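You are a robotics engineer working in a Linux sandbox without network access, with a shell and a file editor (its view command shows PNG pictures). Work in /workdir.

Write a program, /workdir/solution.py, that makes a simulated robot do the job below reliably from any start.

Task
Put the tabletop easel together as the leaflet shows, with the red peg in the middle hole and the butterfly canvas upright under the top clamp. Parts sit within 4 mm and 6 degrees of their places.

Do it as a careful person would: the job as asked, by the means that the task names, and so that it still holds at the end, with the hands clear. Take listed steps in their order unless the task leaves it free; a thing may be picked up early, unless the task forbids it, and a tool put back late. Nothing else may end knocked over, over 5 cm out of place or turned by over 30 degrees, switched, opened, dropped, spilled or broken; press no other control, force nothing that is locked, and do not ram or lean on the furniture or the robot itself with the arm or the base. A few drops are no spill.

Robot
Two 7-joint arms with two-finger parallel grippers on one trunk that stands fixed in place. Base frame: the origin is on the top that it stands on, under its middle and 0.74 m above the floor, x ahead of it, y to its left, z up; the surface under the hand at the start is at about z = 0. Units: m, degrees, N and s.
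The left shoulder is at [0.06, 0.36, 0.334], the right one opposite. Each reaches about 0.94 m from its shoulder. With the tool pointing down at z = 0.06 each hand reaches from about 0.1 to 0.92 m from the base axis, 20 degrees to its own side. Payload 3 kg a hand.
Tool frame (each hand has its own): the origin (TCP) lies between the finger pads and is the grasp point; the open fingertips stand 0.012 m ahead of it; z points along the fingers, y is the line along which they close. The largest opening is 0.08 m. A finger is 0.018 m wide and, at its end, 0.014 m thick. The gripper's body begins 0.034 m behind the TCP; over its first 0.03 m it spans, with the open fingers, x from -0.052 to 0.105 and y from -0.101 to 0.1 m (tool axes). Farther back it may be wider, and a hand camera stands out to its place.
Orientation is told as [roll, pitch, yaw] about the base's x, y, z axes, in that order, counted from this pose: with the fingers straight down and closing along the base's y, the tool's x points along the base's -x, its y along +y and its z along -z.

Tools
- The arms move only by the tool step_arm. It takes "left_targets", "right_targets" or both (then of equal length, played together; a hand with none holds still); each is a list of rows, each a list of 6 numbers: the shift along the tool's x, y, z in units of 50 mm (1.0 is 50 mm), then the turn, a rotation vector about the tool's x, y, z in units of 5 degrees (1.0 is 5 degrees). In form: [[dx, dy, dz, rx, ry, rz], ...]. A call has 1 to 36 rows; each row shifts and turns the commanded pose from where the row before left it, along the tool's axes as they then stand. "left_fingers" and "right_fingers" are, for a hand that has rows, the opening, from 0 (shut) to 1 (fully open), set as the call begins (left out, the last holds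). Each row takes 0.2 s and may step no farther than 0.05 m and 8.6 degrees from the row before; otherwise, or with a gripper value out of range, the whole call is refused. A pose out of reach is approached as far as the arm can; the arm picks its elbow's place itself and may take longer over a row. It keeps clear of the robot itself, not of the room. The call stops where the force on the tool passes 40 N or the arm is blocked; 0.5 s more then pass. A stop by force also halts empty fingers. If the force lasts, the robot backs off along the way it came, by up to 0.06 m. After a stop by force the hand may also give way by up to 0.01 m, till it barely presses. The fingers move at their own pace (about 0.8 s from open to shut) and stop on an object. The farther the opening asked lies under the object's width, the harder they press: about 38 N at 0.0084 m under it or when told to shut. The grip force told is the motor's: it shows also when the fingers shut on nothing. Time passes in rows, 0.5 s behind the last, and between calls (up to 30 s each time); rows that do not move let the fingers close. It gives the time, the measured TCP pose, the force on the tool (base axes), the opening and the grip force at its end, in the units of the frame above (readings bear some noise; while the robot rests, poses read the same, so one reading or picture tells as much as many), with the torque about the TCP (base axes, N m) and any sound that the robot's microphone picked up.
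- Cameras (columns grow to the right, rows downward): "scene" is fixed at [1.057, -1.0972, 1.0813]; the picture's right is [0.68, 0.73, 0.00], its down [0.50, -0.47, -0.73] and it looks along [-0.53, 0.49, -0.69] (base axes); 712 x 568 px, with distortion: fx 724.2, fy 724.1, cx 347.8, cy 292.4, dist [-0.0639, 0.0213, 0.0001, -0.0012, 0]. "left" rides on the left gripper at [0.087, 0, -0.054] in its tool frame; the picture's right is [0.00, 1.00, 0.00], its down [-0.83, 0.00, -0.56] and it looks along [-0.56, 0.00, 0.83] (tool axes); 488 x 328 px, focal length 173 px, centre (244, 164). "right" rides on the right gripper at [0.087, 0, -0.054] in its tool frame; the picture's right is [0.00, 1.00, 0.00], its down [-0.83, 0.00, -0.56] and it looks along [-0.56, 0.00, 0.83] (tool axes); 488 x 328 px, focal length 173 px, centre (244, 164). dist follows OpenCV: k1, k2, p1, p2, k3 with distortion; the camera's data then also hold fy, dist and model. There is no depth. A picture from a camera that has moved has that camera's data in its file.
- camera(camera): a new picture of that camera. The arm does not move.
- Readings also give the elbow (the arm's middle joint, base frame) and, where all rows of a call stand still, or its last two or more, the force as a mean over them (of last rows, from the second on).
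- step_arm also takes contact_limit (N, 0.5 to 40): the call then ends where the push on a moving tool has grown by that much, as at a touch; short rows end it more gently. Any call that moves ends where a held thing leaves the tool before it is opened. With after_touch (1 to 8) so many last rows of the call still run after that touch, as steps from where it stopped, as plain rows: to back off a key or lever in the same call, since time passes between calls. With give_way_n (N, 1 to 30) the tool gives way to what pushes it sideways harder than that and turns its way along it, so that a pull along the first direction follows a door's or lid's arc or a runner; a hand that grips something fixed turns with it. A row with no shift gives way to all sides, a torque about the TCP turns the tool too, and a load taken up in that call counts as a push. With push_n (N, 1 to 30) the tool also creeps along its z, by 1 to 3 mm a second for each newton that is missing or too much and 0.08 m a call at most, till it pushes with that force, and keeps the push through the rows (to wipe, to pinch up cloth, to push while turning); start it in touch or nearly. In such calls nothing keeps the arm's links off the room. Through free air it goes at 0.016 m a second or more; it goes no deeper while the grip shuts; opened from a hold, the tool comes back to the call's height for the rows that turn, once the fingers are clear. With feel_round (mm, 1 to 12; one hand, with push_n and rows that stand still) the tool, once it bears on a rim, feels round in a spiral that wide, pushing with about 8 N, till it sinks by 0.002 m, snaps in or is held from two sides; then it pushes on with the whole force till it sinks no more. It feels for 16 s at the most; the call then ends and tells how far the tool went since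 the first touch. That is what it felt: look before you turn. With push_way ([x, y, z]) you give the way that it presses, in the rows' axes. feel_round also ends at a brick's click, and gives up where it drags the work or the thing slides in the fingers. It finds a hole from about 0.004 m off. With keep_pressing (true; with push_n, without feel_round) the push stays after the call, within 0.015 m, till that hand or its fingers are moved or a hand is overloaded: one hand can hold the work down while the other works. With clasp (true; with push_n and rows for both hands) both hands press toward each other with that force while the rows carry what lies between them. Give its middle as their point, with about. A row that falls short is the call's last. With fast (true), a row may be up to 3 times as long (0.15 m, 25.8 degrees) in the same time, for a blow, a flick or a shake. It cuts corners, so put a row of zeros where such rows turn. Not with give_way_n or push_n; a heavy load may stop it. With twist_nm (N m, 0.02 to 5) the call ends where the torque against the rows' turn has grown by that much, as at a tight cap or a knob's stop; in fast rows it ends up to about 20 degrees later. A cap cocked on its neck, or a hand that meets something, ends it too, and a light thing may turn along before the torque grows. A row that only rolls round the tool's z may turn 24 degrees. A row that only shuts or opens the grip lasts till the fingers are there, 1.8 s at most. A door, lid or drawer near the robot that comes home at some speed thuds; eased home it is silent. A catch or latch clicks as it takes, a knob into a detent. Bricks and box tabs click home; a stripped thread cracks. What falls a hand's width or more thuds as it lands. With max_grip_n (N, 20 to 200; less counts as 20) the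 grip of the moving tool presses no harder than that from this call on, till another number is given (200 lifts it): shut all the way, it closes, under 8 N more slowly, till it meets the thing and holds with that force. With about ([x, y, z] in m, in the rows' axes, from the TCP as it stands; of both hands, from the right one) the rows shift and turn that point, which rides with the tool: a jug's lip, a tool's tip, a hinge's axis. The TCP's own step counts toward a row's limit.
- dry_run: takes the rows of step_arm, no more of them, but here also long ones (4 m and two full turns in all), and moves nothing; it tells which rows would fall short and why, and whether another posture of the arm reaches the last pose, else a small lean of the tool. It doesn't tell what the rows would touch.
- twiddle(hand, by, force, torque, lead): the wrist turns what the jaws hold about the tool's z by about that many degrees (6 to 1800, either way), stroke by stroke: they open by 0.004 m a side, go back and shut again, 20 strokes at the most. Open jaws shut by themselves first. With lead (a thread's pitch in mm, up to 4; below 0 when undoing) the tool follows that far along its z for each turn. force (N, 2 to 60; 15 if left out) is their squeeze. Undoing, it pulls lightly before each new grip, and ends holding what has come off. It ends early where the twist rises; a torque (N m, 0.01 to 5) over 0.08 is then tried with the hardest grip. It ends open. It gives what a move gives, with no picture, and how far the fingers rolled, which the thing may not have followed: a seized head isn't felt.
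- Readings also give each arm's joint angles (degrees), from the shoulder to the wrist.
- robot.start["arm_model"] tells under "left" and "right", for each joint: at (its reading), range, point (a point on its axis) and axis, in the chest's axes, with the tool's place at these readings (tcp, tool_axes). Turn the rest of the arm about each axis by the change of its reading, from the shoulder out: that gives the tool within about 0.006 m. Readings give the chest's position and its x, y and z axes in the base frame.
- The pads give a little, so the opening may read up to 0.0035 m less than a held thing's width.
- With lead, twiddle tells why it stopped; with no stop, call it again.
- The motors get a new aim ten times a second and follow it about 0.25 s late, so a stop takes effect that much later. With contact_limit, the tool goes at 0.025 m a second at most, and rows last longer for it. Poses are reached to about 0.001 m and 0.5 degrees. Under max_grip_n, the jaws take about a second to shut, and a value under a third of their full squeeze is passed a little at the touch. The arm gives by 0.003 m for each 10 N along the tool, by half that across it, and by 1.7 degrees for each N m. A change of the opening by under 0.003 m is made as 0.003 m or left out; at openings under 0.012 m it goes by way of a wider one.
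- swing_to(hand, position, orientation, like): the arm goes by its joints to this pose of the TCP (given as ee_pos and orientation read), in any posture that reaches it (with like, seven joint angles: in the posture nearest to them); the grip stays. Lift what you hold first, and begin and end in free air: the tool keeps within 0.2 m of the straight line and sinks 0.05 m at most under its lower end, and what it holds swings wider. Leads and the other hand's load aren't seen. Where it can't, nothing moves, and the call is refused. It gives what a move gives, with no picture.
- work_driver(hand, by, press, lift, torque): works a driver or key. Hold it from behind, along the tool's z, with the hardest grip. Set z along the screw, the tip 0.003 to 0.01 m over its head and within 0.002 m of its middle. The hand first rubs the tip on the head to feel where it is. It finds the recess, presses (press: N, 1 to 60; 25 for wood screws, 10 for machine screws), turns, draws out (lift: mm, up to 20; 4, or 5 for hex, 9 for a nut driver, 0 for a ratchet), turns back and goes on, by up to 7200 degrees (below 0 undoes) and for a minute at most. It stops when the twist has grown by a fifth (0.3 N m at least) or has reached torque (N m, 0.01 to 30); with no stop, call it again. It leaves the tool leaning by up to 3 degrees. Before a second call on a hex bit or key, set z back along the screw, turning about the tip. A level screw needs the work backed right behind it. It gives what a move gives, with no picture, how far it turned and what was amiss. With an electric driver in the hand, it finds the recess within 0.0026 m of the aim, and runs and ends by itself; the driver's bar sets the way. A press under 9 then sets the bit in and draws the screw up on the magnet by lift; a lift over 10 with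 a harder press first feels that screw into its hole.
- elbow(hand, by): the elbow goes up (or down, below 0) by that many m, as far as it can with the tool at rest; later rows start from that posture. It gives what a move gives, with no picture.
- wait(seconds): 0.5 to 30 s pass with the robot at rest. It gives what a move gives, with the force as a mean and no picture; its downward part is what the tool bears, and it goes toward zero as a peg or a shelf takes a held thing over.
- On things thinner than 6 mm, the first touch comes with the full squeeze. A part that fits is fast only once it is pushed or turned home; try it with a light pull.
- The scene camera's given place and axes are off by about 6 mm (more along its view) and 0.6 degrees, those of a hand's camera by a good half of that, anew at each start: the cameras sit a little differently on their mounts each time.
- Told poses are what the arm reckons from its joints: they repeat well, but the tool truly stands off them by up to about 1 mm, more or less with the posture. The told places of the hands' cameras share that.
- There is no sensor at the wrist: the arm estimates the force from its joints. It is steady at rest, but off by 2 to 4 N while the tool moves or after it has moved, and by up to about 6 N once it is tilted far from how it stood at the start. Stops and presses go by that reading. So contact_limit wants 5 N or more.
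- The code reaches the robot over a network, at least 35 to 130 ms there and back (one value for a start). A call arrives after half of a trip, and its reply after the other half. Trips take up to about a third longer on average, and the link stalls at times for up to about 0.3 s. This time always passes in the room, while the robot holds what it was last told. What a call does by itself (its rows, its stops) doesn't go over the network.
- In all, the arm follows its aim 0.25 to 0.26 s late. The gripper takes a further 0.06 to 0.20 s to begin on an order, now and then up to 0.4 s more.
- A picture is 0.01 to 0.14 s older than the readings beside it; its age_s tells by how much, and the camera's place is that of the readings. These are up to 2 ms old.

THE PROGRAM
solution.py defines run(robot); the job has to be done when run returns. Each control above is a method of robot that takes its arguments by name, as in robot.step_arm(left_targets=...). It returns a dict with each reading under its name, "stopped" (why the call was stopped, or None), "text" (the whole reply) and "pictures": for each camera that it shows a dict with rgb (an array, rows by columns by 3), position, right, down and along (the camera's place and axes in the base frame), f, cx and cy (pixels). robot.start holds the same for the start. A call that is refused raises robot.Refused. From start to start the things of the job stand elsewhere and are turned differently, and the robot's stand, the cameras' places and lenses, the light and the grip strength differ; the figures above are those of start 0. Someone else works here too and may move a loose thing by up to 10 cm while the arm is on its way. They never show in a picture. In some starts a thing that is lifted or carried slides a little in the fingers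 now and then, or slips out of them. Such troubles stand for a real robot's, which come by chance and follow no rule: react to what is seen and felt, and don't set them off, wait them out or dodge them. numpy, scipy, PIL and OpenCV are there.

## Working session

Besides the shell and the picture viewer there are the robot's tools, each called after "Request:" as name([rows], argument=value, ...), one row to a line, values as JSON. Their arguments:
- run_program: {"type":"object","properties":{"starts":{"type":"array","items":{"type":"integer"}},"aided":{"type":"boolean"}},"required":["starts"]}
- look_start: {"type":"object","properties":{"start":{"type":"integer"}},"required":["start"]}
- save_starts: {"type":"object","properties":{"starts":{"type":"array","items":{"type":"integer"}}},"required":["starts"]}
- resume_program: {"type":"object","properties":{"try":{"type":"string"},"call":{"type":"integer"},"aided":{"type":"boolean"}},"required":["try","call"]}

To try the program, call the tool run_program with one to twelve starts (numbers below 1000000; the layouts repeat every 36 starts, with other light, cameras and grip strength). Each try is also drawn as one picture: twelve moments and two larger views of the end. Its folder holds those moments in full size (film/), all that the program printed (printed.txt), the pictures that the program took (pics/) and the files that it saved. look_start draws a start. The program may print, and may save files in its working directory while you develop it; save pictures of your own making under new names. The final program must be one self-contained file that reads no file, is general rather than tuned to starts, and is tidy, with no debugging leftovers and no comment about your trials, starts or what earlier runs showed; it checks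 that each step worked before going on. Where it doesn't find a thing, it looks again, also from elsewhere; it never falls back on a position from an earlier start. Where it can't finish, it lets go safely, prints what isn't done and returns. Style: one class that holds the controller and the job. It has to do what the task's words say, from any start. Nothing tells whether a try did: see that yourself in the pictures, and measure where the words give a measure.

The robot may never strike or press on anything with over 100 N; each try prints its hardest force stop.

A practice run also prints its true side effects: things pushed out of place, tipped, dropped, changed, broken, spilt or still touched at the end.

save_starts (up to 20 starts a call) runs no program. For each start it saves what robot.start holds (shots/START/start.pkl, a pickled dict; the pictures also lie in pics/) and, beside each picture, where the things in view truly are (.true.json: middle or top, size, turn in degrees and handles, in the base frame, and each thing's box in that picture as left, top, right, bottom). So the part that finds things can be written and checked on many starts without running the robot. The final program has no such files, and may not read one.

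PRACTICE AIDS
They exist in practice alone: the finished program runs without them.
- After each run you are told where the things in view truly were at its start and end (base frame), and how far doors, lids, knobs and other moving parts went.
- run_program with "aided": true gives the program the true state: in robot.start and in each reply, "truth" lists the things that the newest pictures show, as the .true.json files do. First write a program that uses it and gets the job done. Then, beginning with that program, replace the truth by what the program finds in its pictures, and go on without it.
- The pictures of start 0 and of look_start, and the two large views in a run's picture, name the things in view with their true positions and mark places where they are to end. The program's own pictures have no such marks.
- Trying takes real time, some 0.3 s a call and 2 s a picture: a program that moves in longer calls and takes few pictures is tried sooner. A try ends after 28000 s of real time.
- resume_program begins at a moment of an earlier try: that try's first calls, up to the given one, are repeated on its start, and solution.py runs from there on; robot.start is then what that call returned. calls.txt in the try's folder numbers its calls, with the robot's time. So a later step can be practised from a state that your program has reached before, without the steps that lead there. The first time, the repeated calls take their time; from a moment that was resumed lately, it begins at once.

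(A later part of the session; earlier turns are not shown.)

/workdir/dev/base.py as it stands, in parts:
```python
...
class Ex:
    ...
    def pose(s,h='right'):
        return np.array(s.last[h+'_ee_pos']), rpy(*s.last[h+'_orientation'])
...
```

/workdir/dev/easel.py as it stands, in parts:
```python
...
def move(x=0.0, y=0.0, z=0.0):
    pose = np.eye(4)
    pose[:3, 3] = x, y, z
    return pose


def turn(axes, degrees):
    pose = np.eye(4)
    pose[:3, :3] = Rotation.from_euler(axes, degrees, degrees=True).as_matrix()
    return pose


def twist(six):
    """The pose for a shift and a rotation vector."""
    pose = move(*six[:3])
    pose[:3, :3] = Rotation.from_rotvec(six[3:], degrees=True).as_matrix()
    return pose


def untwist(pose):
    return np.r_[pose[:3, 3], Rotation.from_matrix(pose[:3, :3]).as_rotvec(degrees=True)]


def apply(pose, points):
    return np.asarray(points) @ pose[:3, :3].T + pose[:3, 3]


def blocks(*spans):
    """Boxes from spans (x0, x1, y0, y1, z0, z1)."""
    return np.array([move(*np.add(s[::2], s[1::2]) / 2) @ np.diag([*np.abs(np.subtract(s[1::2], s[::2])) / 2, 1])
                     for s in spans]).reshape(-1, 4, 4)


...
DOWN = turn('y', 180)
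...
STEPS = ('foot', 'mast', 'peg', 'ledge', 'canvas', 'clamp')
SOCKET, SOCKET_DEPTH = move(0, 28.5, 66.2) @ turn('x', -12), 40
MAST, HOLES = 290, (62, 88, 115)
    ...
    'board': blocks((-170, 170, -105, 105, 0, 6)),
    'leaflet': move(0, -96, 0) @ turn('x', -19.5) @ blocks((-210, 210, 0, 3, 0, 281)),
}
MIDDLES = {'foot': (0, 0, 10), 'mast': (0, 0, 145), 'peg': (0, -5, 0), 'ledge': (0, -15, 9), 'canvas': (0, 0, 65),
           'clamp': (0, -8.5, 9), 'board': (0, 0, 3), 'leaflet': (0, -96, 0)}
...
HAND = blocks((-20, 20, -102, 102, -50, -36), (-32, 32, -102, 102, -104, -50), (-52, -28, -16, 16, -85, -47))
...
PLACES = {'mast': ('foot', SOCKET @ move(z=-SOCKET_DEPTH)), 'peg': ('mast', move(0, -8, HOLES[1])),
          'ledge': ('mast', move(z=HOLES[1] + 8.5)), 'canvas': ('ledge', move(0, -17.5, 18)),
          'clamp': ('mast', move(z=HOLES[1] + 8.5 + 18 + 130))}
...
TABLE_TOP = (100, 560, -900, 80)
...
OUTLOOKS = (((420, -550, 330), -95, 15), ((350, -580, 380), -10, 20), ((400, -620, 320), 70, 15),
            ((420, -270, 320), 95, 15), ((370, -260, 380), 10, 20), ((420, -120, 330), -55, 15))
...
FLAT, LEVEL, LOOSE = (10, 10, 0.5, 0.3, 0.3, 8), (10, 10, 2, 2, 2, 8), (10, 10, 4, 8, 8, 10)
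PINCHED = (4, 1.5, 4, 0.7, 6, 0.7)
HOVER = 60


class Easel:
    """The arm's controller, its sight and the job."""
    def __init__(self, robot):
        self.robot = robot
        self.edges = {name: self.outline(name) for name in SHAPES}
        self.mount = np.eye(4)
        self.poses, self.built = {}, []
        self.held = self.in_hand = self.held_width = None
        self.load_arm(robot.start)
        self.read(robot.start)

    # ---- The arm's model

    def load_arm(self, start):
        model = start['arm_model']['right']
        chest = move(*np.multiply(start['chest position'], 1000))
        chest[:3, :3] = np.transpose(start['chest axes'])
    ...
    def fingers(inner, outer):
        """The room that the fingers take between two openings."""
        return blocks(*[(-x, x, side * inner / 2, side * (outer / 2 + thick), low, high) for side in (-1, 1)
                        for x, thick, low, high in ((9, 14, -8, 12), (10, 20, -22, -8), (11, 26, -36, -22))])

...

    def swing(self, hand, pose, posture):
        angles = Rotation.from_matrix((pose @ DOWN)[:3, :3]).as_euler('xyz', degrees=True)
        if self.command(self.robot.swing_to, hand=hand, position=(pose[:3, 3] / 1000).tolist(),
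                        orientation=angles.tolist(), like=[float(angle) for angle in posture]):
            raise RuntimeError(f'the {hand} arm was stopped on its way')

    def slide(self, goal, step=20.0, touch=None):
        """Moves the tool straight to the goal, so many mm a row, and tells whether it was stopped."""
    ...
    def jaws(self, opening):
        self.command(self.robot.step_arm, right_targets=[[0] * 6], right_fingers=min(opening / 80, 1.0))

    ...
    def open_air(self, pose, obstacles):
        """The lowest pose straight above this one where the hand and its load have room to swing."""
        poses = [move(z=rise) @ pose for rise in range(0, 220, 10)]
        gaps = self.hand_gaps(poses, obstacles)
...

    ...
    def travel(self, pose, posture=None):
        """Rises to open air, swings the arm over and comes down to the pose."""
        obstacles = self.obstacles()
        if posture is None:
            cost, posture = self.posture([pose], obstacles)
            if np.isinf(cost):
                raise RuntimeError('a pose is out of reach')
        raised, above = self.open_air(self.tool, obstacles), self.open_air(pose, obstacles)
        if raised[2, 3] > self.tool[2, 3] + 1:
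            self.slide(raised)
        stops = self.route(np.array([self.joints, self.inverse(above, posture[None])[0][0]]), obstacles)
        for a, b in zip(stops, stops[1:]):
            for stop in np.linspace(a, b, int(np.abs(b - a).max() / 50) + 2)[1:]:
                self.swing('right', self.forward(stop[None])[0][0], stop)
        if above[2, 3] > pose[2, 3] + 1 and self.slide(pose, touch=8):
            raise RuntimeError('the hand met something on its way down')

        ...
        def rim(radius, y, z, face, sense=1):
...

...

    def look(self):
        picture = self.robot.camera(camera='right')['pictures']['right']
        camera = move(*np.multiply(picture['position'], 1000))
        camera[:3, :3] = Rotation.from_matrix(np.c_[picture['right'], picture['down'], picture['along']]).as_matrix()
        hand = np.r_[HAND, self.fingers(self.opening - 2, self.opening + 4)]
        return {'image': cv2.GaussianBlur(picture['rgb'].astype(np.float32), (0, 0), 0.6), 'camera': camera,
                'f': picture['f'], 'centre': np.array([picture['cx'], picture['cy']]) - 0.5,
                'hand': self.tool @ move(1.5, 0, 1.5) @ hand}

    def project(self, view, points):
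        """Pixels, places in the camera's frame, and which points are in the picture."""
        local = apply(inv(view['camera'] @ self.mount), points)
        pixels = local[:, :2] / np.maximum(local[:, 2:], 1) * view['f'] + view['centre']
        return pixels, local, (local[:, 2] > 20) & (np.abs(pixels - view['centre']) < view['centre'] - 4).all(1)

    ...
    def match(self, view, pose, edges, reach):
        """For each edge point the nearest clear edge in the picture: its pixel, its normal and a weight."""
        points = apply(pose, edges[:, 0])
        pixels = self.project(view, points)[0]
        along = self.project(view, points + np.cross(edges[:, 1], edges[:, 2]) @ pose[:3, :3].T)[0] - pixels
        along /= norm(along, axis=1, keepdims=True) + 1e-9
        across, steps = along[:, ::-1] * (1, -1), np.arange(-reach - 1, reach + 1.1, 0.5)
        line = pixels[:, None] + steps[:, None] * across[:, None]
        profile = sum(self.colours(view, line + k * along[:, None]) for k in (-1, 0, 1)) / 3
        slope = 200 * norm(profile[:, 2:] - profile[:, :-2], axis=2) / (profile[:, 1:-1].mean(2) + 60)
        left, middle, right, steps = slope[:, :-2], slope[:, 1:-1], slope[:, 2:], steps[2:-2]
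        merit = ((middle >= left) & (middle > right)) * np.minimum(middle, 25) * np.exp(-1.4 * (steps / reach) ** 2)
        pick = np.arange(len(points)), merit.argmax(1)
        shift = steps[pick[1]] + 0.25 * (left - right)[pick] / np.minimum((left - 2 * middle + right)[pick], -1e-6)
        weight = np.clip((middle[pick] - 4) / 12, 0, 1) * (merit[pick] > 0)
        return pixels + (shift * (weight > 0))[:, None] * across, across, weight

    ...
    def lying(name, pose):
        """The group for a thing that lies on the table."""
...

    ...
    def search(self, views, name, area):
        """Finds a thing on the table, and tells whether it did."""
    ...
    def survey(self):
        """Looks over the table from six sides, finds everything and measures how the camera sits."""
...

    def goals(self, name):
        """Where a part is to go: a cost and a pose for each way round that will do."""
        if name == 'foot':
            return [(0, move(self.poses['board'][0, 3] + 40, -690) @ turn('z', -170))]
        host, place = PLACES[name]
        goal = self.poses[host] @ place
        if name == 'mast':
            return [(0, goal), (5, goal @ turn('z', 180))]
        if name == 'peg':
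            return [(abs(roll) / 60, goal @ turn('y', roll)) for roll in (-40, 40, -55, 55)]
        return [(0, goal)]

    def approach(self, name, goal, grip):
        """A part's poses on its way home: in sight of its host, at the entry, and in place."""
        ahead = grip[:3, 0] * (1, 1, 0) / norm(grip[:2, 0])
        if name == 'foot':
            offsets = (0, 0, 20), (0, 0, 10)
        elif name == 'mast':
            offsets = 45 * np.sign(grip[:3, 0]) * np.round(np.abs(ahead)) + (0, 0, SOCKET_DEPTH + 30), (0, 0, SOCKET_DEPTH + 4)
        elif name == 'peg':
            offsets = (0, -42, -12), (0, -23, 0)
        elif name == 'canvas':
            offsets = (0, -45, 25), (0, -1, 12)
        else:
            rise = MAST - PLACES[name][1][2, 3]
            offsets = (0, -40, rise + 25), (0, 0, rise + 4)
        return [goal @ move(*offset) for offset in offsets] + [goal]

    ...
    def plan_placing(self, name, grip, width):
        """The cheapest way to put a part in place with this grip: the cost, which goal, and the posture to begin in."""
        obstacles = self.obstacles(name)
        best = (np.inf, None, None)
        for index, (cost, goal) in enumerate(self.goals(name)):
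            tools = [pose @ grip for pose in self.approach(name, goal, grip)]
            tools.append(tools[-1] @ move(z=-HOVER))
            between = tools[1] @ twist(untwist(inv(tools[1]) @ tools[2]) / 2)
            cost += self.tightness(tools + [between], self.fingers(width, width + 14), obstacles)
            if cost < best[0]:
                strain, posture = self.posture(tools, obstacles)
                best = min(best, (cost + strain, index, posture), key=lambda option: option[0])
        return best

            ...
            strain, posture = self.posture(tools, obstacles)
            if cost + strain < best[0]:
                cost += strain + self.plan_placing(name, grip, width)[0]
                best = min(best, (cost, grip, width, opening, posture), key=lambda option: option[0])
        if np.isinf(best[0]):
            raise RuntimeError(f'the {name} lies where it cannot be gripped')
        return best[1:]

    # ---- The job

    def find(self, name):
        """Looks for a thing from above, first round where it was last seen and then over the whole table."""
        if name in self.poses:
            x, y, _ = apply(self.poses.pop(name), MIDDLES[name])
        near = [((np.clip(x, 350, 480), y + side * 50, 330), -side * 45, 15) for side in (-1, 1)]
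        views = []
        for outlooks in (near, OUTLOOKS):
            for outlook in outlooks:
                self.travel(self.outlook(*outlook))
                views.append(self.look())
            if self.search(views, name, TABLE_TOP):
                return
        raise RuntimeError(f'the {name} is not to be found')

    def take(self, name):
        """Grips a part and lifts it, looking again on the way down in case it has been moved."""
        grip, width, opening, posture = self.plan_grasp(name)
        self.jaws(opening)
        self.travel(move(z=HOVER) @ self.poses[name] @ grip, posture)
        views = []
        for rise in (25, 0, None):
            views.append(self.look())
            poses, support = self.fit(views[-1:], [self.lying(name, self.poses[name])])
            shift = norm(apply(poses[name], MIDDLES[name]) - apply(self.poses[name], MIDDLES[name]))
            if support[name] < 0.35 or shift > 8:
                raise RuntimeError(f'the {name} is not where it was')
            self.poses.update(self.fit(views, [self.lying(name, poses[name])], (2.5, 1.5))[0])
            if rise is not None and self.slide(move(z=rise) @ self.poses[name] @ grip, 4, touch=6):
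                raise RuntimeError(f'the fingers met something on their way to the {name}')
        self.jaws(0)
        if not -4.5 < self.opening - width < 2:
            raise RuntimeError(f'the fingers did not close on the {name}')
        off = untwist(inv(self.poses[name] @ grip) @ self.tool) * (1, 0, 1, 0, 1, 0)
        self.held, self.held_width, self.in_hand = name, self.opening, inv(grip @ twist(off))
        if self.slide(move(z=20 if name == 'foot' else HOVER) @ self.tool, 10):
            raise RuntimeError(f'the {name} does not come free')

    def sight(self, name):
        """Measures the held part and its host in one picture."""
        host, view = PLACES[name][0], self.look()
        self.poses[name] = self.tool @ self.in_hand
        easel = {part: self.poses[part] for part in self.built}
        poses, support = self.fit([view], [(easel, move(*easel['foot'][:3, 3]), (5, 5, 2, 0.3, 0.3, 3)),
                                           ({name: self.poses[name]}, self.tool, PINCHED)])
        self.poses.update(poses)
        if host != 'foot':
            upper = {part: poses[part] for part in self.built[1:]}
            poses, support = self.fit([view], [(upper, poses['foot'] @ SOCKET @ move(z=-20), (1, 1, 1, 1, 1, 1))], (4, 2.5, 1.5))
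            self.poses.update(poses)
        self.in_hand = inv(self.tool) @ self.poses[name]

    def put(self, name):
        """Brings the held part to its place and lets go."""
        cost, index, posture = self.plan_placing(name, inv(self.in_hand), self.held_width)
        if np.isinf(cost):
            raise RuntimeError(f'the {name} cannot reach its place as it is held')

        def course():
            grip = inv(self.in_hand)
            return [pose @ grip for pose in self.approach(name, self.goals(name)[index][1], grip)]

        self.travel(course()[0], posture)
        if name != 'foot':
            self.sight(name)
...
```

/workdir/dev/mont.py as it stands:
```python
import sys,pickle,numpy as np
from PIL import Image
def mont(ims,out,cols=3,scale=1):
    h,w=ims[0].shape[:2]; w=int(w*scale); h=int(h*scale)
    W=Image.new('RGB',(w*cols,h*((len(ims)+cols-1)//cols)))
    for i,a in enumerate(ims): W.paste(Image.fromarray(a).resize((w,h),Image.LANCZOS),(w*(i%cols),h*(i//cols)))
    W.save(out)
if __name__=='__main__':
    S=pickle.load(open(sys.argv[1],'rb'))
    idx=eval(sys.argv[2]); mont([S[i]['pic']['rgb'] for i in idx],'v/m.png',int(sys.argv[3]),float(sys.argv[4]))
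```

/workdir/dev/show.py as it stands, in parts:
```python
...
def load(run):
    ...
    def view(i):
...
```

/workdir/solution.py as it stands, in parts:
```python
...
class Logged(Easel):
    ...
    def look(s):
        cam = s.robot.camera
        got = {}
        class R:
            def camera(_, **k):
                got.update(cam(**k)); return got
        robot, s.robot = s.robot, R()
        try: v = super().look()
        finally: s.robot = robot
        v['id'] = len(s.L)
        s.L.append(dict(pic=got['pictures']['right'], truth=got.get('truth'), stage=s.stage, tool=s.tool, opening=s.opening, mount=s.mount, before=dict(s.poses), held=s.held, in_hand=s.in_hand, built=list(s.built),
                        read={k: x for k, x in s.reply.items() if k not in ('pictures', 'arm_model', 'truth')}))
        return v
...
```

```bash
cd /workdir; cp dev/easel.py dev/easel_v1.py; python3 - <<'EOF'
import re
s=open('dev/easel.py').read()
def rep(a,b,n=1):
    global s
    assert s.count(a)>=1,a
    s=s.replace(a,b) if n==0 else s.replace(a,b,n)
def method(name,new):
    global s
    m=re.search(r'(    @staticmethod\n)?    def '+name+r'\(.*?(?=\n    (@staticmethod|def |# ----)|\n\ndef run)',s,re.S); assert m,name
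    s=s[:m.start()]+new.strip('\n')+('\n' if new.strip() else '')+s[m.end()+(0 if new.strip() else 1):]
rep("""        self.mount = np.eye(4)
        self.poses, self.built = {}, []
        self.held = self.in_hand = self.held_width = None
        self.load_arm(robot.start)
        self.read(robot.start)
""","""        self.poses, self.built = {}, []
        self.held = self.in_hand = self.held_width = None
        self.load_arm(robot.start)
        self.read(robot.start)
        self.aim = self.tool
        picture = robot.start['pictures']['right']
        camera = move(*np.multiply(picture['position'], 1000))
        camera[:3, :3] = Rotation.from_matrix(np.c_[picture['right'], picture['down'], picture['along']]).as_matrix()
        self.mount = inv(self.tool) @ camera
""")
method('command','''
    def command(self, control, aim, **arguments):
        """Runs a control that aims the tool at a pose, and returns why it was stopped, if it was."""
        reply = control(**arguments)
        self.read(reply)
        self.aim = self.tool if reply['stopped'] else aim
        if self.held and self.opening < self.held_width - 5:
            name, self.held = self.held, None
            self.poses.pop(name)
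            raise RuntimeError(f'the {name} slipped out of the fingers')
        return reply['stopped']
''')
method('swing','''
    def swing(self, hand, pose, posture):
        angles = Rotation.from_matrix((pose @ DOWN)[:3, :3]).as_euler('xyz', degrees=True)
        if self.command(self.robot.swing_to, pose if hand == 'right' else self.aim, hand=hand, orientation=angles.tolist(),
                        position=(pose[:3, 3] / 1000).tolist(), like=[float(angle) for angle in posture]):
            raise RuntimeError(f'the {hand} arm was stopped on its way')
''')
method('slide','''
    def slide(self, goal, step=20.0, touch=None, about=(0, 0, 0)):
        """Moves a point of the tool straight to the goal, so many mm a row, and tells whether it was stopped."""
        start, way = self.aim @ move(*about), untwist(inv(self.aim @ move(*about)) @ goal @ move(*about))
        count = int(max(norm(goal[:3, 3] - self.aim[:3, 3]) / step, norm(way[3:]) / 6)) + 1
        poses = [start @ twist(way * k / count) @ inv(move(*about)) for k in range(count + 1)]
        rows = [(untwist(inv(a) @ b) / (50, 50, 50, 5, 5, 5)).tolist() for a, b in zip(poses, poses[1:])]
        guard = {'contact_limit': touch} if touch else {}
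        for k in range(0, count, 36):
            stopped = self.command(self.robot.step_arm, poses[min(k + 36, count)], right_targets=rows[k:k + 36], **guard)
            if stopped:
                if "row's line" in stopped:
                    share = apply(inv(start) @ self.tool, about) @ way[:3] / (way[:3] @ way[:3] + 1e-6)
                    self.aim = start @ twist(way * share) @ inv(move(*about))
                return True
        return False
''')
method('settle','')
rep("self.command(self.robot.step_arm, right_targets=[[0] * 6]","self.command(self.robot.step_arm, self.aim, right_targets=[[0] * 6]")
rep("self.open_air(self.tool, obstacles)","self.open_air(self.aim, obstacles)")
rep("raised[2, 3] > self.tool[2, 3] + 1","raised[2, 3] > self.aim[2, 3] + 1")
method('look','''
    def look(self):
        reply = self.robot.camera(camera='right')
        self.read(reply)
        picture, hand = reply['pictures']['right'], np.r_[HAND, self.fingers(self.opening - 2, self.opening + 4)]
        return {'image': cv2.GaussianBlur(picture['rgb'].astype(np.float32), (0, 0), 0.6), 'tool': self.tool,
                'f': picture['f'], 'centre': np.array([picture['cx'], picture['cy']]) - 0.5,
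                'hand': self.tool @ move(1.5, 0, 1.5) @ hand}
''')
rep("view['camera']","view['tool']",0)
rep("""        slope = 200 * norm(profile[:, 2:] - profile[:, :-2], axis=2) / (profile[:, 1:-1].mean(2) + 60)
        left, middle, right, steps = slope[:, :-2], slope[:, 1:-1], slope[:, 2:], steps[2:-2]
        merit = ((middle >= left) & (middle > right)) * np.minimum(middle, 25) * np.exp(-1.4 * (steps / reach) ** 2)
""","""        contrast = 200 * norm(profile[:, 3:-1] - profile[:, 1:-3], axis=2) / (profile[:, 2:-2].mean(2) + 60)
        slope = norm(profile[:, 2:] ** 1.5 - profile[:, :-2] ** 1.5, axis=2)
        left, middle, right, steps = slope[:, :-2], slope[:, 1:-1], slope[:, 2:], steps[2:-2]
        merit = ((middle >= left) & (middle > right)) * np.minimum(contrast, 25) * np.exp(-1.4 * (steps / reach) ** 2)
""")
rep("weight = np.clip((middle[pick] - 4) / 12","weight = np.clip((contrast[pick] - 4) / 12")
rep("blocks((-210, 210, 0, 3, 0, 281))","blocks((-210, 210, 0, 3, 0, 281))")
method('goals','''
    def goals(self, name):
        """The ways in which a part may go in, each with a cost: the part's pose in place and, for the mast, its lean."""
        if name == 'foot':
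            return [(0, move(self.poses['board'][0, 3] + 40, -690) @ turn('z', -170), None)]
        host, place = PLACES[name]
        goal = self.poses[host] @ place
        if name == 'mast':
            return [(cost, goal @ turn('z', spin), np.array([side, front])) for side in (-1, 1)
                    for cost, spin, front in ((0, 0, -1), (5, 180, 1))]
        if name == 'peg':
            return [(abs(roll) / 60, goal @ turn('y', roll), None) for roll in (-40, 40, -55, 55)]
        return [(0, goal, None)]

    @staticmethod
    def leaning(goal, lean, angle, inset, depth):
        """The mast leaning both ways, with its low corner so far inside the socket's corner and below the rim."""
        return (goal @ move(*lean * (CORNER - inset), SOCKET_DEPTH - depth)
                @ twist((0, 0, 0, -lean[1] * angle, lean[0] * angle, 0)) @ move(*-lean * CORNER))
''')
method('approach','''
    def approach(self, name, goal, lean, grip):
        """A part's poses on its way home: in sight of its host, at the entry, and in place."""
        if name == 'mast':
            entry = self.leaning(goal, lean, LEAN, 5, -8)
            return [move(*(goal @ grip)[:2, 2] * -60, 25) @ entry, entry, goal]
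        if name == 'foot':
            offsets = (0, 0, 20), (0, 0, 10)
        elif name == 'peg':
            offsets = (0, -55, 0) - 30 * grip[:3, 2], (0, -24, 0)
        elif name == 'canvas':
            offsets = (0, -45, 25), (0, -1, 12)
        else:
            rise = MAST - PLACES[name][1][2, 3]
            offsets = (0, -40, rise + 25), (0, 0, rise + 4)
        return [goal @ move(*offset) for offset in offsets] + [goal]
''')
rep("""(cost, goal) in enumerate(self.goals(name)):
            tools = [pose @ grip for pose in self.approach(name, goal, grip)]""","""(cost, goal, lean) in enumerate(self.goals(name)):
            tools = [pose @ grip for pose in self.approach(name, goal, lean, grip)]""")
rep("HOVER = 60\n","HOVER, LEAN, CORNER = 60, 15, np.array([12, 8])\n")
s=s[:s.index("    # ---- The job")]+open('dev/job.py').read() if False else s[:s.index("    # ---- The job")]
open('dev/core.py','w').write(s)
EOF
cat > dev/job.py <<'EOF'
    # ---- The job

    def find(self, name, near):
        """Looks for a thing from above, first round a place and then over the whole table."""
        self.poses.pop(name, None)
        views = []
        for outlooks in ([((np.clip(near[0], 350, 480), near[1] + side * 50, 330), -side * 45, 15) for side in (-1, 1)], OUTLOOKS):
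            for outlook in outlooks:
                self.travel(self.outlook(*outlook))
                views.append(self.look())
            if self.search(views, name, TABLE_TOP):
                return
        raise RuntimeError(f'the {name} is not to be found')

    def take(self, name):
        """Grips a part and lifts it, looking again on the way down in case it has been moved."""
        grip, width, opening, posture = self.plan_grasp(name)
        self.jaws(opening)
        self.travel(move(z=HOVER) @ self.poses[name] @ grip, posture)
        views = []
        for rise in (25, 0, None):
            views.append(self.look())
            poses, support = self.fit(views[-1:], [self.lying(name, self.poses[name])])
            shift = norm(apply(poses[name], MIDDLES[name]) - apply(self.poses[name], MIDDLES[name]))
            if support[name] < 0.35 or shift > 8:
                raise RuntimeError(f'the {name} is not where it was')
            self.poses.update(self.fit(views, [self.lying(name, poses[name])], (2.5, 1.5))[0])
            if rise is not None and self.slide(move(z=rise) @ self.poses[name] @ grip, 4, touch=6):
                raise RuntimeError(f'the fingers met something on their way to the {name}')
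        self.jaws(0)
        if not -4.5 < self.opening - width < 2:
            raise RuntimeError(f'the fingers did not close on the {name}')
        off = untwist(inv(self.poses[name] @ grip) @ views[-1]['tool']) * (1, 0, 1, 0, 1, 0)
        self.held, self.held_width, self.in_hand = name, self.opening, inv(grip @ twist(off))
        if self.slide(move(z=20 if name == 'foot' else HOVER) @ self.aim, 10):
            raise RuntimeError(f'the {name} does not come free')

    def sight(self, name):
        """Measures the held part and its host in one picture."""
        host, view = PLACES[name][0], self.look()
        self.poses[name] = self.tool @ self.in_hand
        easel = {part: self.poses[part] for part in self.built}
        poses, support = self.fit([view], [(easel, move(*easel['foot'][:3, 3]), (3, 3, 0.5, 0.1, 0.1, 2)),
                                           ({name: self.poses[name]}, self.tool, (1, 1, 1, 0.5, 1, 0.5))])
        self.poses.update(poses)
        if host != 'foot':
            upper = {part: poses[part] for part in self.built[1:]}
            poses, support = self.fit([view], [(upper, poses['foot'] @ SOCKET @ move(z=-20), (1, 1, 1, 1, 1, 1))], (4, 2.5, 1.5))
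            self.poses.update(poses)
        self.in_hand = inv(self.tool) @ self.poses[name]

    def carry(self, pose, step, touch=None, about=(0, 0, 0)):
        """Moves the held part to a pose, and tells whether it was stopped."""
        return self.slide(pose @ inv(self.in_hand), step, touch, apply(self.in_hand, about))

    def short_of(self, goal):
        """Where the held part is in the frame of its goal."""
        return (inv(goal) @ self.tool @ self.in_hand)[:3, 3]

    def tip_in(self, goal, lean):
        """Sets the leaning mast's low corner into the socket, draws it into the socket's corner and rights it there."""
        corner = (*lean * CORNER, 0)
        self.carry(self.leaning(goal, lean, LEAN, 5, 8), 1.5, 5)
        depth = SOCKET_DEPTH - apply(inv(goal) @ self.tool @ self.in_hand, corner)[2]
        self.probe(f'depth {depth:.1f}')
        self.carry(self.leaning(goal, lean, LEAN, -4, depth - 0.3), 1.5)
        self.probe(f"corner {apply(inv(goal) @ self.tool @ self.in_hand, corner)}")
        self.carry(self.leaning(goal, lean, 0, -4, depth - 0.3), 8, about=corner)
        self.probe(f"corner {apply(inv(goal) @ self.tool @ self.in_hand, corner)}")
        stopped = self.carry(self.leaning(goal, lean, 0, -3, 14), 1.5, 6)
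        self.probe(f"corner {apply(inv(goal) @ self.tool @ self.in_hand, corner)}")
        if stopped:
            raise RuntimeError('the mast does not go into the socket')
        self.carry(self.leaning(goal, lean, 0, -1.5, SOCKET_DEPTH - 6), 4, 6)
        self.carry(self.leaning(goal, lean, 0, -1.5, SOCKET_DEPTH + 15), 1.5, 6)
        self.probe(f"corner {apply(inv(goal) @ self.tool @ self.in_hand, corner)}")

    def put(self, name):
        """Brings the held part to its place and lets go."""
        cost, index, posture = self.plan_placing(name, inv(self.in_hand), self.held_width)
        if np.isinf(cost):
            raise RuntimeError(f'the {name} cannot reach its place as it is held')
        _, goal, lean = self.goals(name)[index]
        self.travel(self.approach(name, goal, lean, inv(self.in_hand))[0] @ inv(self.in_hand), posture)
        if name != 'foot':
            self.sight(name)
        _, goal, lean = self.goals(name)[index]
        entry = self.approach(name, goal, lean, inv(self.in_hand))[1]
        if self.carry(entry, 10, 8):
            raise RuntimeError(f'the {name} met something')
        self.probe('entry')
        if name == 'mast':
            self.tip_in(goal, lean)
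        else:
            way = goal[:3, 3] - entry[:3, 3]
            length = norm(way)
            for depth, step in ((min(12, length - 4), 1.5), (length - 4, 5), (length + (2 if name == 'foot' else -0.5), 1)):
                stopped = self.carry(move(*way * depth / length) @ entry, step, 5)
                self.probe(f'depth {depth:.0f}/{length:.0f} at {self.short_of(goal)} {stopped}')
                if name == 'peg':
                    self.probe('entry')
                if stopped:
                    break
        self.poses[name] = self.tool @ self.in_hand
        self.held = None
        self.jaws(self.opening + 16)
        self.slide(self.aim @ move(z=-HOVER), 10)
        self.built.append(name)
        self.check(name)

    def check(self, name):
        view = self.look()
        if name != 'foot':
            self.poses.update(self.fit([view], [({'foot': self.poses['foot']}, self.poses['foot'], FLAT)])[0])
        poses, support = self.fit([view], [({name: self.poses[name]}, self.poses[name], (3, 3, 3, 2, 2, 2))])
        self.poses.update(poses)

    def probe(self, text):
        pass

    def prepare(self):
        self.swing('left', move(550, 170, 550) @ DOWN, (22, 0, 0, 85, 0, 95, 22))
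        self.survey()

    def build(self):
        for name in STEPS[len(self.built):]:
            for attempt in range(3):
                try:
                    if not self.held:
                        self.take(name)
                    break
                except RuntimeError as trouble:
                    print(trouble)
                    self.held = None
                    self.jaws(self.opening + 10)
                    near = self.tool[:3, 3]
                    self.slide(move(z=HOVER) @ self.aim)
                    self.find(name, near)
            self.put(name)

    def run(self):
        self.prepare()
        self.build()


def run(robot):
    Easel(robot).run()
EOF
cat > dev/log.py <<'EOF'


import pickle, time, traceback, sys, copy
np.set_printoptions(suppress=True, linewidth=200, precision=1)
STATE = ('poses', 'built', 'held', 'in_hand', 'held_width', 'mount', 'aim', 'home', 'doubt', 'station')
class Proxy:
    def __init__(s, robot, start): s._r, s.start, s.n, s.last = robot, start, 0, start
    def __getattr__(s, k):
        f = getattr(s._r, k)
        if k == 'Refused': return f
        def g(**a):
            s.n += 1; s.last = f(**a); return s.last
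        return g
class Logged(Easel):
    def __init__(s, robot):
        s.L = []; s.notes = []; s.snaps = {}; s.reply = robot.start; s.stage = 'start'; s.t0 = time.process_time()
        super().__init__(robot)
    def note(s, *a):
        s.notes.append(f'[{s.robot.n} {s.stage}] ' + ' '.join(map(str, a)))
    def read(s, reply):
        s.reply = reply; super().read(reply)
        if reply.get('stopped'): s.note('STOP', reply['stopped'][:75].replace('stopped in ', '').replace('(right hand)', ''), reply['right_wrist_force'])
        t = reply.get('text', '')
        for line in t.split('\n'):
            if 'sound' in line.lower() or 'heard' in line.lower(): s.note('SOUND', line)
    def look(s):
        v = super().look(); got = s.robot.last
        v['id'] = len(s.L)
        s.L.append(dict(pic=got['pictures']['right'], truth=got.get('truth'), stage=s.stage, tool=s.tool, opening=s.opening, mount=s.mount, before=dict(s.poses), held=s.held, in_hand=s.in_hand, built=list(s.built), call=s.robot.n,
                        read={k: x for k, x in got.items() if k not in ('pictures', 'arm_model', 'truth')}))
        return v
    def fit(s, views, groups, *a, **k):
        poses, sup = super().fit(views, groups, *a, **k)
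        if s.stage != 'survey' and not s.stage.startswith('search'):
            s.L[views[-1]['id']].setdefault('after', {}).update(poses)
            s.note('fit v', [v['id'] for v in views], *[' '.join(f'{n} {sup[n]:.2f}' for n in g[0]) + f' {untwist(inv(g[1]) @ poses[n] @ inv(g[0][n]) @ g[1])}' for g in groups for n in list(g[0])[:1]])
        return poses, sup
    def slide(s, goal, *a, **k):
        r = super().slide(goal, *a, **k)
        s.note('slide', 'err', untwist(inv(s.aim) @ s.tool), 'F', s.reply['right_wrist_force'], 'w', round(s.opening, 1), 'q', s.joints.round().astype(int), 'STOPPED' if r else '')
        return r
    def swing(s, hand, pose, posture):
        super().swing(hand, pose, posture)
        if hand == 'right' and np.abs(s.joints - posture).max() > 15: s.note('swing off', np.round(posture), s.joints.round())
    def probe(s, text):
        s.note('PROBE', text)
        if text == 'entry': s.look()
    def plan_grasp(s, name):
        r = super().plan_grasp(name); s.note('grip', untwist(r[0]).round(), r[1], r[2], r[3].round()); return r
    def rel(s):
        return {n: untwist(inv(s.poses[h] @ P) @ s.poses[n]) for n, (h, P) in PLACES.items() if n in s.built and n in s.poses and h in s.poses}
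def _wrap(m):
    def f(s, *a, **k):
        old, s.stage = s.stage, m + (' ' + a[0] if a and isinstance(a[0], str) else '')
        if m in ('take', 'put', 'find', 'inspect'):
            s.snaps[s.robot.n] = copy.deepcopy({k: getattr(s, k) for k in STATE if hasattr(s, k)}); s.note('BEGIN')
        try: return getattr(Easel, m)(s, *a, **k)
        except RuntimeError as e:
            if not hasattr(e, 'seen'): e.seen = 1; s.note('TROUBLE', e)
            raise
        finally:
            if m == 'check' and a: s.note('rel', s.rel().get(a[0]))
            if m == 'survey': s.note('mount', untwist(s.mount).round(2))
            s.stage = old
    if hasattr(Easel, m): setattr(Logged, m, f)
for _m in ('survey', 'find', 'search', 'take', 'put', 'sight', 'check', 'inspect'): _wrap(_m)
def run(robot):
    if RESUME:
        D = pickle.load(open(f'/workdir/runs/{RESUME[0]}/log.pkl', 'rb'))
        E = Logged(Proxy(robot, D['start'])); E.robot.n = RESUME[1]
        E.read(robot.start); E.__dict__.update(D['snaps'][RESUME[1]]); E.prepare = lambda: None
    else:
        E = Logged(Proxy(robot, robot.start))
    try: E.run()
    except Exception: print(traceback.format_exc()[-600:])
    finally:
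        pickle.dump(dict(L=E.L, poses=E.poses, mount=E.mount, snaps=E.snaps, start=E.robot.start), open('log.pkl', 'wb'))
        open('notes.txt', 'w').write('\n'.join(E.notes) + '\n')
        print('built', len(E.built), 'cpu', round(time.process_time() - E.t0))
EOF
cat > dev/mk.sh <<'EOF'
#!/bin/bash
# usage: mk.sh [run call]
cd /workdir; cat dev/core.py dev/job.py > dev/easel.py
cat dev/easel.py dev/log.py > solution.py
if [ -n "$1" ]; then echo "RESUME = ('$1', $2)" >> solution.py; else echo "RESUME = None" >> solution.py; fi
python3 -m py_compile solution.py && python3 -m pyflakes dev/easel.py 2>/dev/null; true
EOF
chmod +x dev/mk.sh; dev/mk.sh; grep -n "camera'\]" dev/easel.py dev/show.py
```

```text
(no output)
```

Request:
run_program(starts=[38], aided=true)

```text
start 38: the program ran to its end; ended at 4 s after 4 calls; force stops 0; side effects: none; picture: runs/010_start38/film.png
truly, at the start (base frame, m): easel foot middle [0.358, -0.556, 0.035], turned 71.0 degrees; easel mast middle [0.324, -0.215, 0.021], turned 178.0 degrees; ledge peg middle [0.396, -0.097, 0.015], turned 88.0 degrees; canvas ledge middle [0.401, -0.297, 0.019], turned 88.0 degrees; butterfly canvas middle [0.261, -0.153, 0.071], turned 88.0 degrees; top clamp middle [0.432, -0.161, 0.019], turned 105.0 degrees; easel parts board middle [0.339, -0.215, 0.01], turned 88.0 degrees
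truly, at the end (base frame, m): easel foot middle [0.358, -0.556, 0.035], turned 71.0 degrees; easel mast middle [0.324, -0.215, 0.021], turned 178.0 degrees; ledge peg middle [0.396, -0.097, 0.015], turned 88.0 degrees; canvas ledge middle [0.401, -0.297, 0.019], turned 88.0 degrees; butterfly canvas middle [0.261, -0.153, 0.071], turned 88.0 degrees; top clamp middle [0.432, -0.161, 0.019], turned 105.0 degrees; easel leaflet middle [0.119, -0.713, 0.133], turned 90.0 degrees
line 534, in survey
    views.append(self.look())
                 ~~~~~~~~~^^
  File "solution.py", line 820, in look
    v = super().look(); got = s.robot.last
  File "solution.py", line 357, in look
    self.read(reply)
    ~~~~~~~~~^^^^^^^
  File "solution.py", line 814, in read
    s.reply = reply; super().read(reply)
                     ~~~~~~~~~~~~^^^^^^^
  File "solution.py", line 228, in read
    self.tool = move(*np.multiply(reply['right_ee_pos'], 1000)) @ turn('xyz', reply['right_orientation']) @ DOWN
                                  ~~~~~^^^^^^^^^^^^^^^^
KeyError: 'right_ee_pos'

built 0 cpu 0
```

```bash
cd /workdir; python3 - <<'EOF'
s=open('dev/core.py').read()
s=s.replace("""        reply = self.robot.camera(camera='right')
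        self.read(reply)
        picture, hand = reply['pictures']['right'], np.r_[HAND, self.fingers(self.opening - 2, self.opening + 4)]
""","""        picture = self.robot.camera(camera='right')['pictures']['right']
        hand = np.r_[HAND, self.fingers(self.opening - 2, self.opening + 4)]
""")
open('dev/core.py','w').write(s)
s=open('dev/log.py').read()
s=s.replace("for k, x in got.items() if","for k, x in s.reply.items() if")
open('dev/log.py','w').write(s)
EOF
dev/mk.sh
```

```text
(no output)
```

Request:
run_program(starts=[38], aided=true)

```text
start 38: the program ran to its end; ended at 38 s after 30 calls; force stops 0; side effects: none; picture: runs/011_start38/film.png
truly, at the start (base frame, m): easel foot middle [0.358, -0.556, 0.035], turned 71.0 degrees; easel mast middle [0.324, -0.215, 0.021], turned 178.0 degrees; ledge peg middle [0.396, -0.097, 0.015], turned 88.0 degrees; canvas ledge middle [0.401, -0.297, 0.019], turned 88.0 degrees; butterfly canvas middle [0.261, -0.153, 0.071], turned 88.0 degrees; top clamp middle [0.432, -0.161, 0.019], turned 105.0 degrees; easel parts board middle [0.339, -0.215, 0.01], turned 88.0 degrees
truly, at the end (base frame, m): easel foot middle [0.377, -0.577, 0.035], turned 77.0 degrees; easel mast middle [0.324, -0.215, 0.021], turned 178.0 degrees; ledge peg middle [0.396, -0.097, 0.015], turned 88.0 degrees; canvas ledge middle [0.401, -0.297, 0.019], turned 88.0 degrees; butterfly canvas middle [0.261, -0.153, 0.071], turned 88.0 degrees; top clamp middle [0.432, -0.161, 0.019], turned 105.0 degrees; easel leaflet middle [0.119, -0.713, 0.133], turned 90.0 degrees; easel parts board middle [0.339, -0.215, 0.01], turned 88.0 degrees
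 if self.command(self.robot.swing_to, pose if hand == 'right' else self.aim, hand=hand, orientation=angles.tolist(),
       ~~~~~~~~~~~~^^^^^^^^^^^^^^^^^^^^^^^^^^^^^^^^^^^^^^^^^^^^^^^^^^^^^^^^^^^^^^^^^^^^^^^^^^^^^^^^^^^^^^^^^^^^^^^^^^^^
                    position=(pose[:3, 3] / 1000).tolist(), like=[float(angle) for angle in posture]):
                    ^^^^^^^^^^^^^^^^^^^^^^^^^^^^^^^^^^^^^^^^^^^^^^^^^^^^^^^^^^^^^^^^^^^^^^^^^^^^^^^^^
  File "solution.py", line 240, in command
    raise RuntimeError(f'the {name} slipped out of the fingers')
RuntimeError: the foot slipped out of the fingers

built 0 cpu 7
```

```bash
cd /workdir; cat runs/011_start38/notes.txt; tail -6 runs/011_start38/calls.txt
```

```text
[18 survey] mount [ 85.1  -3.4 -53.3 -26.6 -26.5  86.9]
[18 take foot] BEGIN
[18 take foot] grip [   0.   26.   54. -118. -118.  -19.] 56 78 [-23.  -1. -10. 157.  -7.  43.  -8.]
[22 take foot] fit v [6] foot 0.64 [ 1.4 -0.9 -0.2 -0.1 -0.7  0.1]
[22 take foot] fit v [6] foot 0.64 [ 0.  -0.  -0.  -0.  -0.1 -0. ]
[23 take foot] slide err [ 0.4 -0.3 -0.3  0.   0.3  0.2] F [0.5, -1.1, 1.7] w 80.0 q [-15   5 -17 156  -4  36 -10] 
[24 take foot] fit v [7] foot 0.55 [-0.7 -0.   0.7 -0.   0.1 -0.1]
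[24 take foot] fit v [6, 7] foot 0.59 [ 0.3 -0.1 -0.2 -0.1 -0.  -0.1]
[25 take foot] slide err [-0.1 -0.   0.3 -0.1  0.2 -0. ] F [0.6, -0.7, 1.7] w 80.0 q [-16  11 -16 156  -2  32 -11] 
[26 take foot] fit v [8] foot 0.46 [-0.1 -0.1  0.9  0.3  0.1 -0. ]
[26 take foot] fit v [6, 7, 8] foot 0.54 [-0.1 -0.  -0.5 -0.2  0.  -0. ]
[28 take foot] slide err [ 0.3 -0.3  0.3 -0.1  0.4 -0.1] F [0.4, -0.7, -2.0] w 55.9 q [-15   6 -17 156  -4  35 -10] 
[28 put foot] BEGIN
[29 put foot] slide err [ 0.1 -0.   0.4 -0.1  0.4 -0.1] F [-0.3, -0.9, -1.9] w 55.9 q [-15   4 -18 156  -5  37  -9] 
[30 put foot] STOP stopped : the held thing left the tool; the commanded pose is n [0.6, -0.3, 2.5]
[30 put foot] TROUBLE the foot slipped out of the fingers
25 32.8 s step_arm
26 32.8 s camera
27 34.6 s step_arm
28 35.7 s step_arm
29 36.5 s step_arm
30 38.0 s swing_to
```

```bash
cd /workdir; python3 - <<'EOF'
s=open('dev/job.py').read()
a=s.index("    def build(self):"); b=s.index("    def run(self):")
s=s[:a]+'''    def build(self):
        for name in STEPS[len(self.built):]:
            for attempt in range(3):
                try:
                    if not self.held:
                        self.take(name)
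                    self.put(name)
                    break
                except RuntimeError as trouble:
                    print(trouble)
                    if self.held or attempt == 2:
                        self.probe('entry')
                        return
                    self.probe('entry')
                    self.jaws(self.opening + 10)
                    near = self.tool[:3, 3]
                    self.slide(move(z=HOVER) @ self.aim)
                    self.find(name, near)

'''+s[b:]
open('dev/job.py','w').write(s)
s=open('dev/log.py').read()
s=s.replace("reply['right_wrist_force'])\n        t =","reply['right_wrist_force'], 'w', round(s.opening, 1), reply['right_finger_force'], 'at', s.tool[:3, 3].round(), 't', reply['clock'])\n        t =")
open('dev/log.py','w').write(s)
EOF
dev/mk.sh
```

```text
(no output)
```

Request:
run_program(starts=[38,39], aided=true)

```text
start 38: the program ran to its end; ended at 301 s after 223 calls; force stops 0; side effects: none; picture: runs/012_start38/film.png
truly, at the start (base frame, m): easel foot middle [0.358, -0.556, 0.035], turned 71.0 degrees; easel mast middle [0.324, -0.215, 0.021], turned 178.0 degrees; ledge peg middle [0.396, -0.097, 0.015], turned 88.0 degrees; canvas ledge middle [0.401, -0.297, 0.019], turned 88.0 degrees; butterfly canvas middle [0.261, -0.153, 0.071], turned 88.0 degrees; top clamp middle [0.432, -0.161, 0.019], turned 105.0 degrees; easel parts board middle [0.339, -0.215, 0.01], turned 88.0 degrees
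truly, at the end (base frame, m): easel foot middle [0.378, -0.691, 0.035], turned -170.0 degrees; easel mast middle [0.387, -0.742, 0.169], turned -170.0 degrees; ledge peg middle [0.349, -0.649, 0.009], turned 114.0 degrees; canvas ledge middle [0.382, -0.714, 0.08], turned -170.0 degrees; butterfly canvas middle [0.385, -0.721, 0.151], turned -169.0 degrees; top clamp middle [0.387, -0.745, 0.217], turned -170.0 degrees; easel leaflet middle [0.119, -0.713, 0.133], turned 90.0 degrees
the foot slipped out of the fingers
the fingers met something on their way to the mast
the clamp is not where it was
built 6 cpu 17

start 39: the program ran to its end; ended at 245 s after 180 calls; force stops 0; side effects: none; picture: runs/012_start39/film.png
truly, at the start (base frame, m): easel foot middle [0.322, -0.592, 0.035], turned -76.0 degrees; easel mast middle [0.264, -0.178, 0.021], turned 174.0 degrees; ledge peg middle [0.345, -0.065, 0.015], turned 84.0 degrees; canvas ledge middle [0.353, -0.278, 0.019], turned -69.0 degrees; butterfly canvas middle [0.205, -0.111, 0.071], turned 84.0 degrees; top clamp middle [0.391, -0.143, 0.016], turned 139.0 degrees; easel parts board middle [0.279, -0.179, 0.01], turned 84.0 degrees
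truly, at the end (base frame, m): easel foot middle [0.319, -0.69, 0.035], turned -170.0 degrees; easel mast middle [0.328, -0.741, 0.169], turned -170.0 degrees; ledge peg middle [0.3, -0.651, 0.019], turned 40.0 degrees; canvas ledge middle [0.323, -0.713, 0.08], turned -170.0 degrees; butterfly canvas middle [0.313, -0.722, 0.151], turned -167.0 degrees; top clamp middle [0.329, -0.744, 0.217], turned -170.0 degrees; easel leaflet middle [0.008, -0.69, 0.133], turned 85.0 degrees
built 6 cpu 11
```

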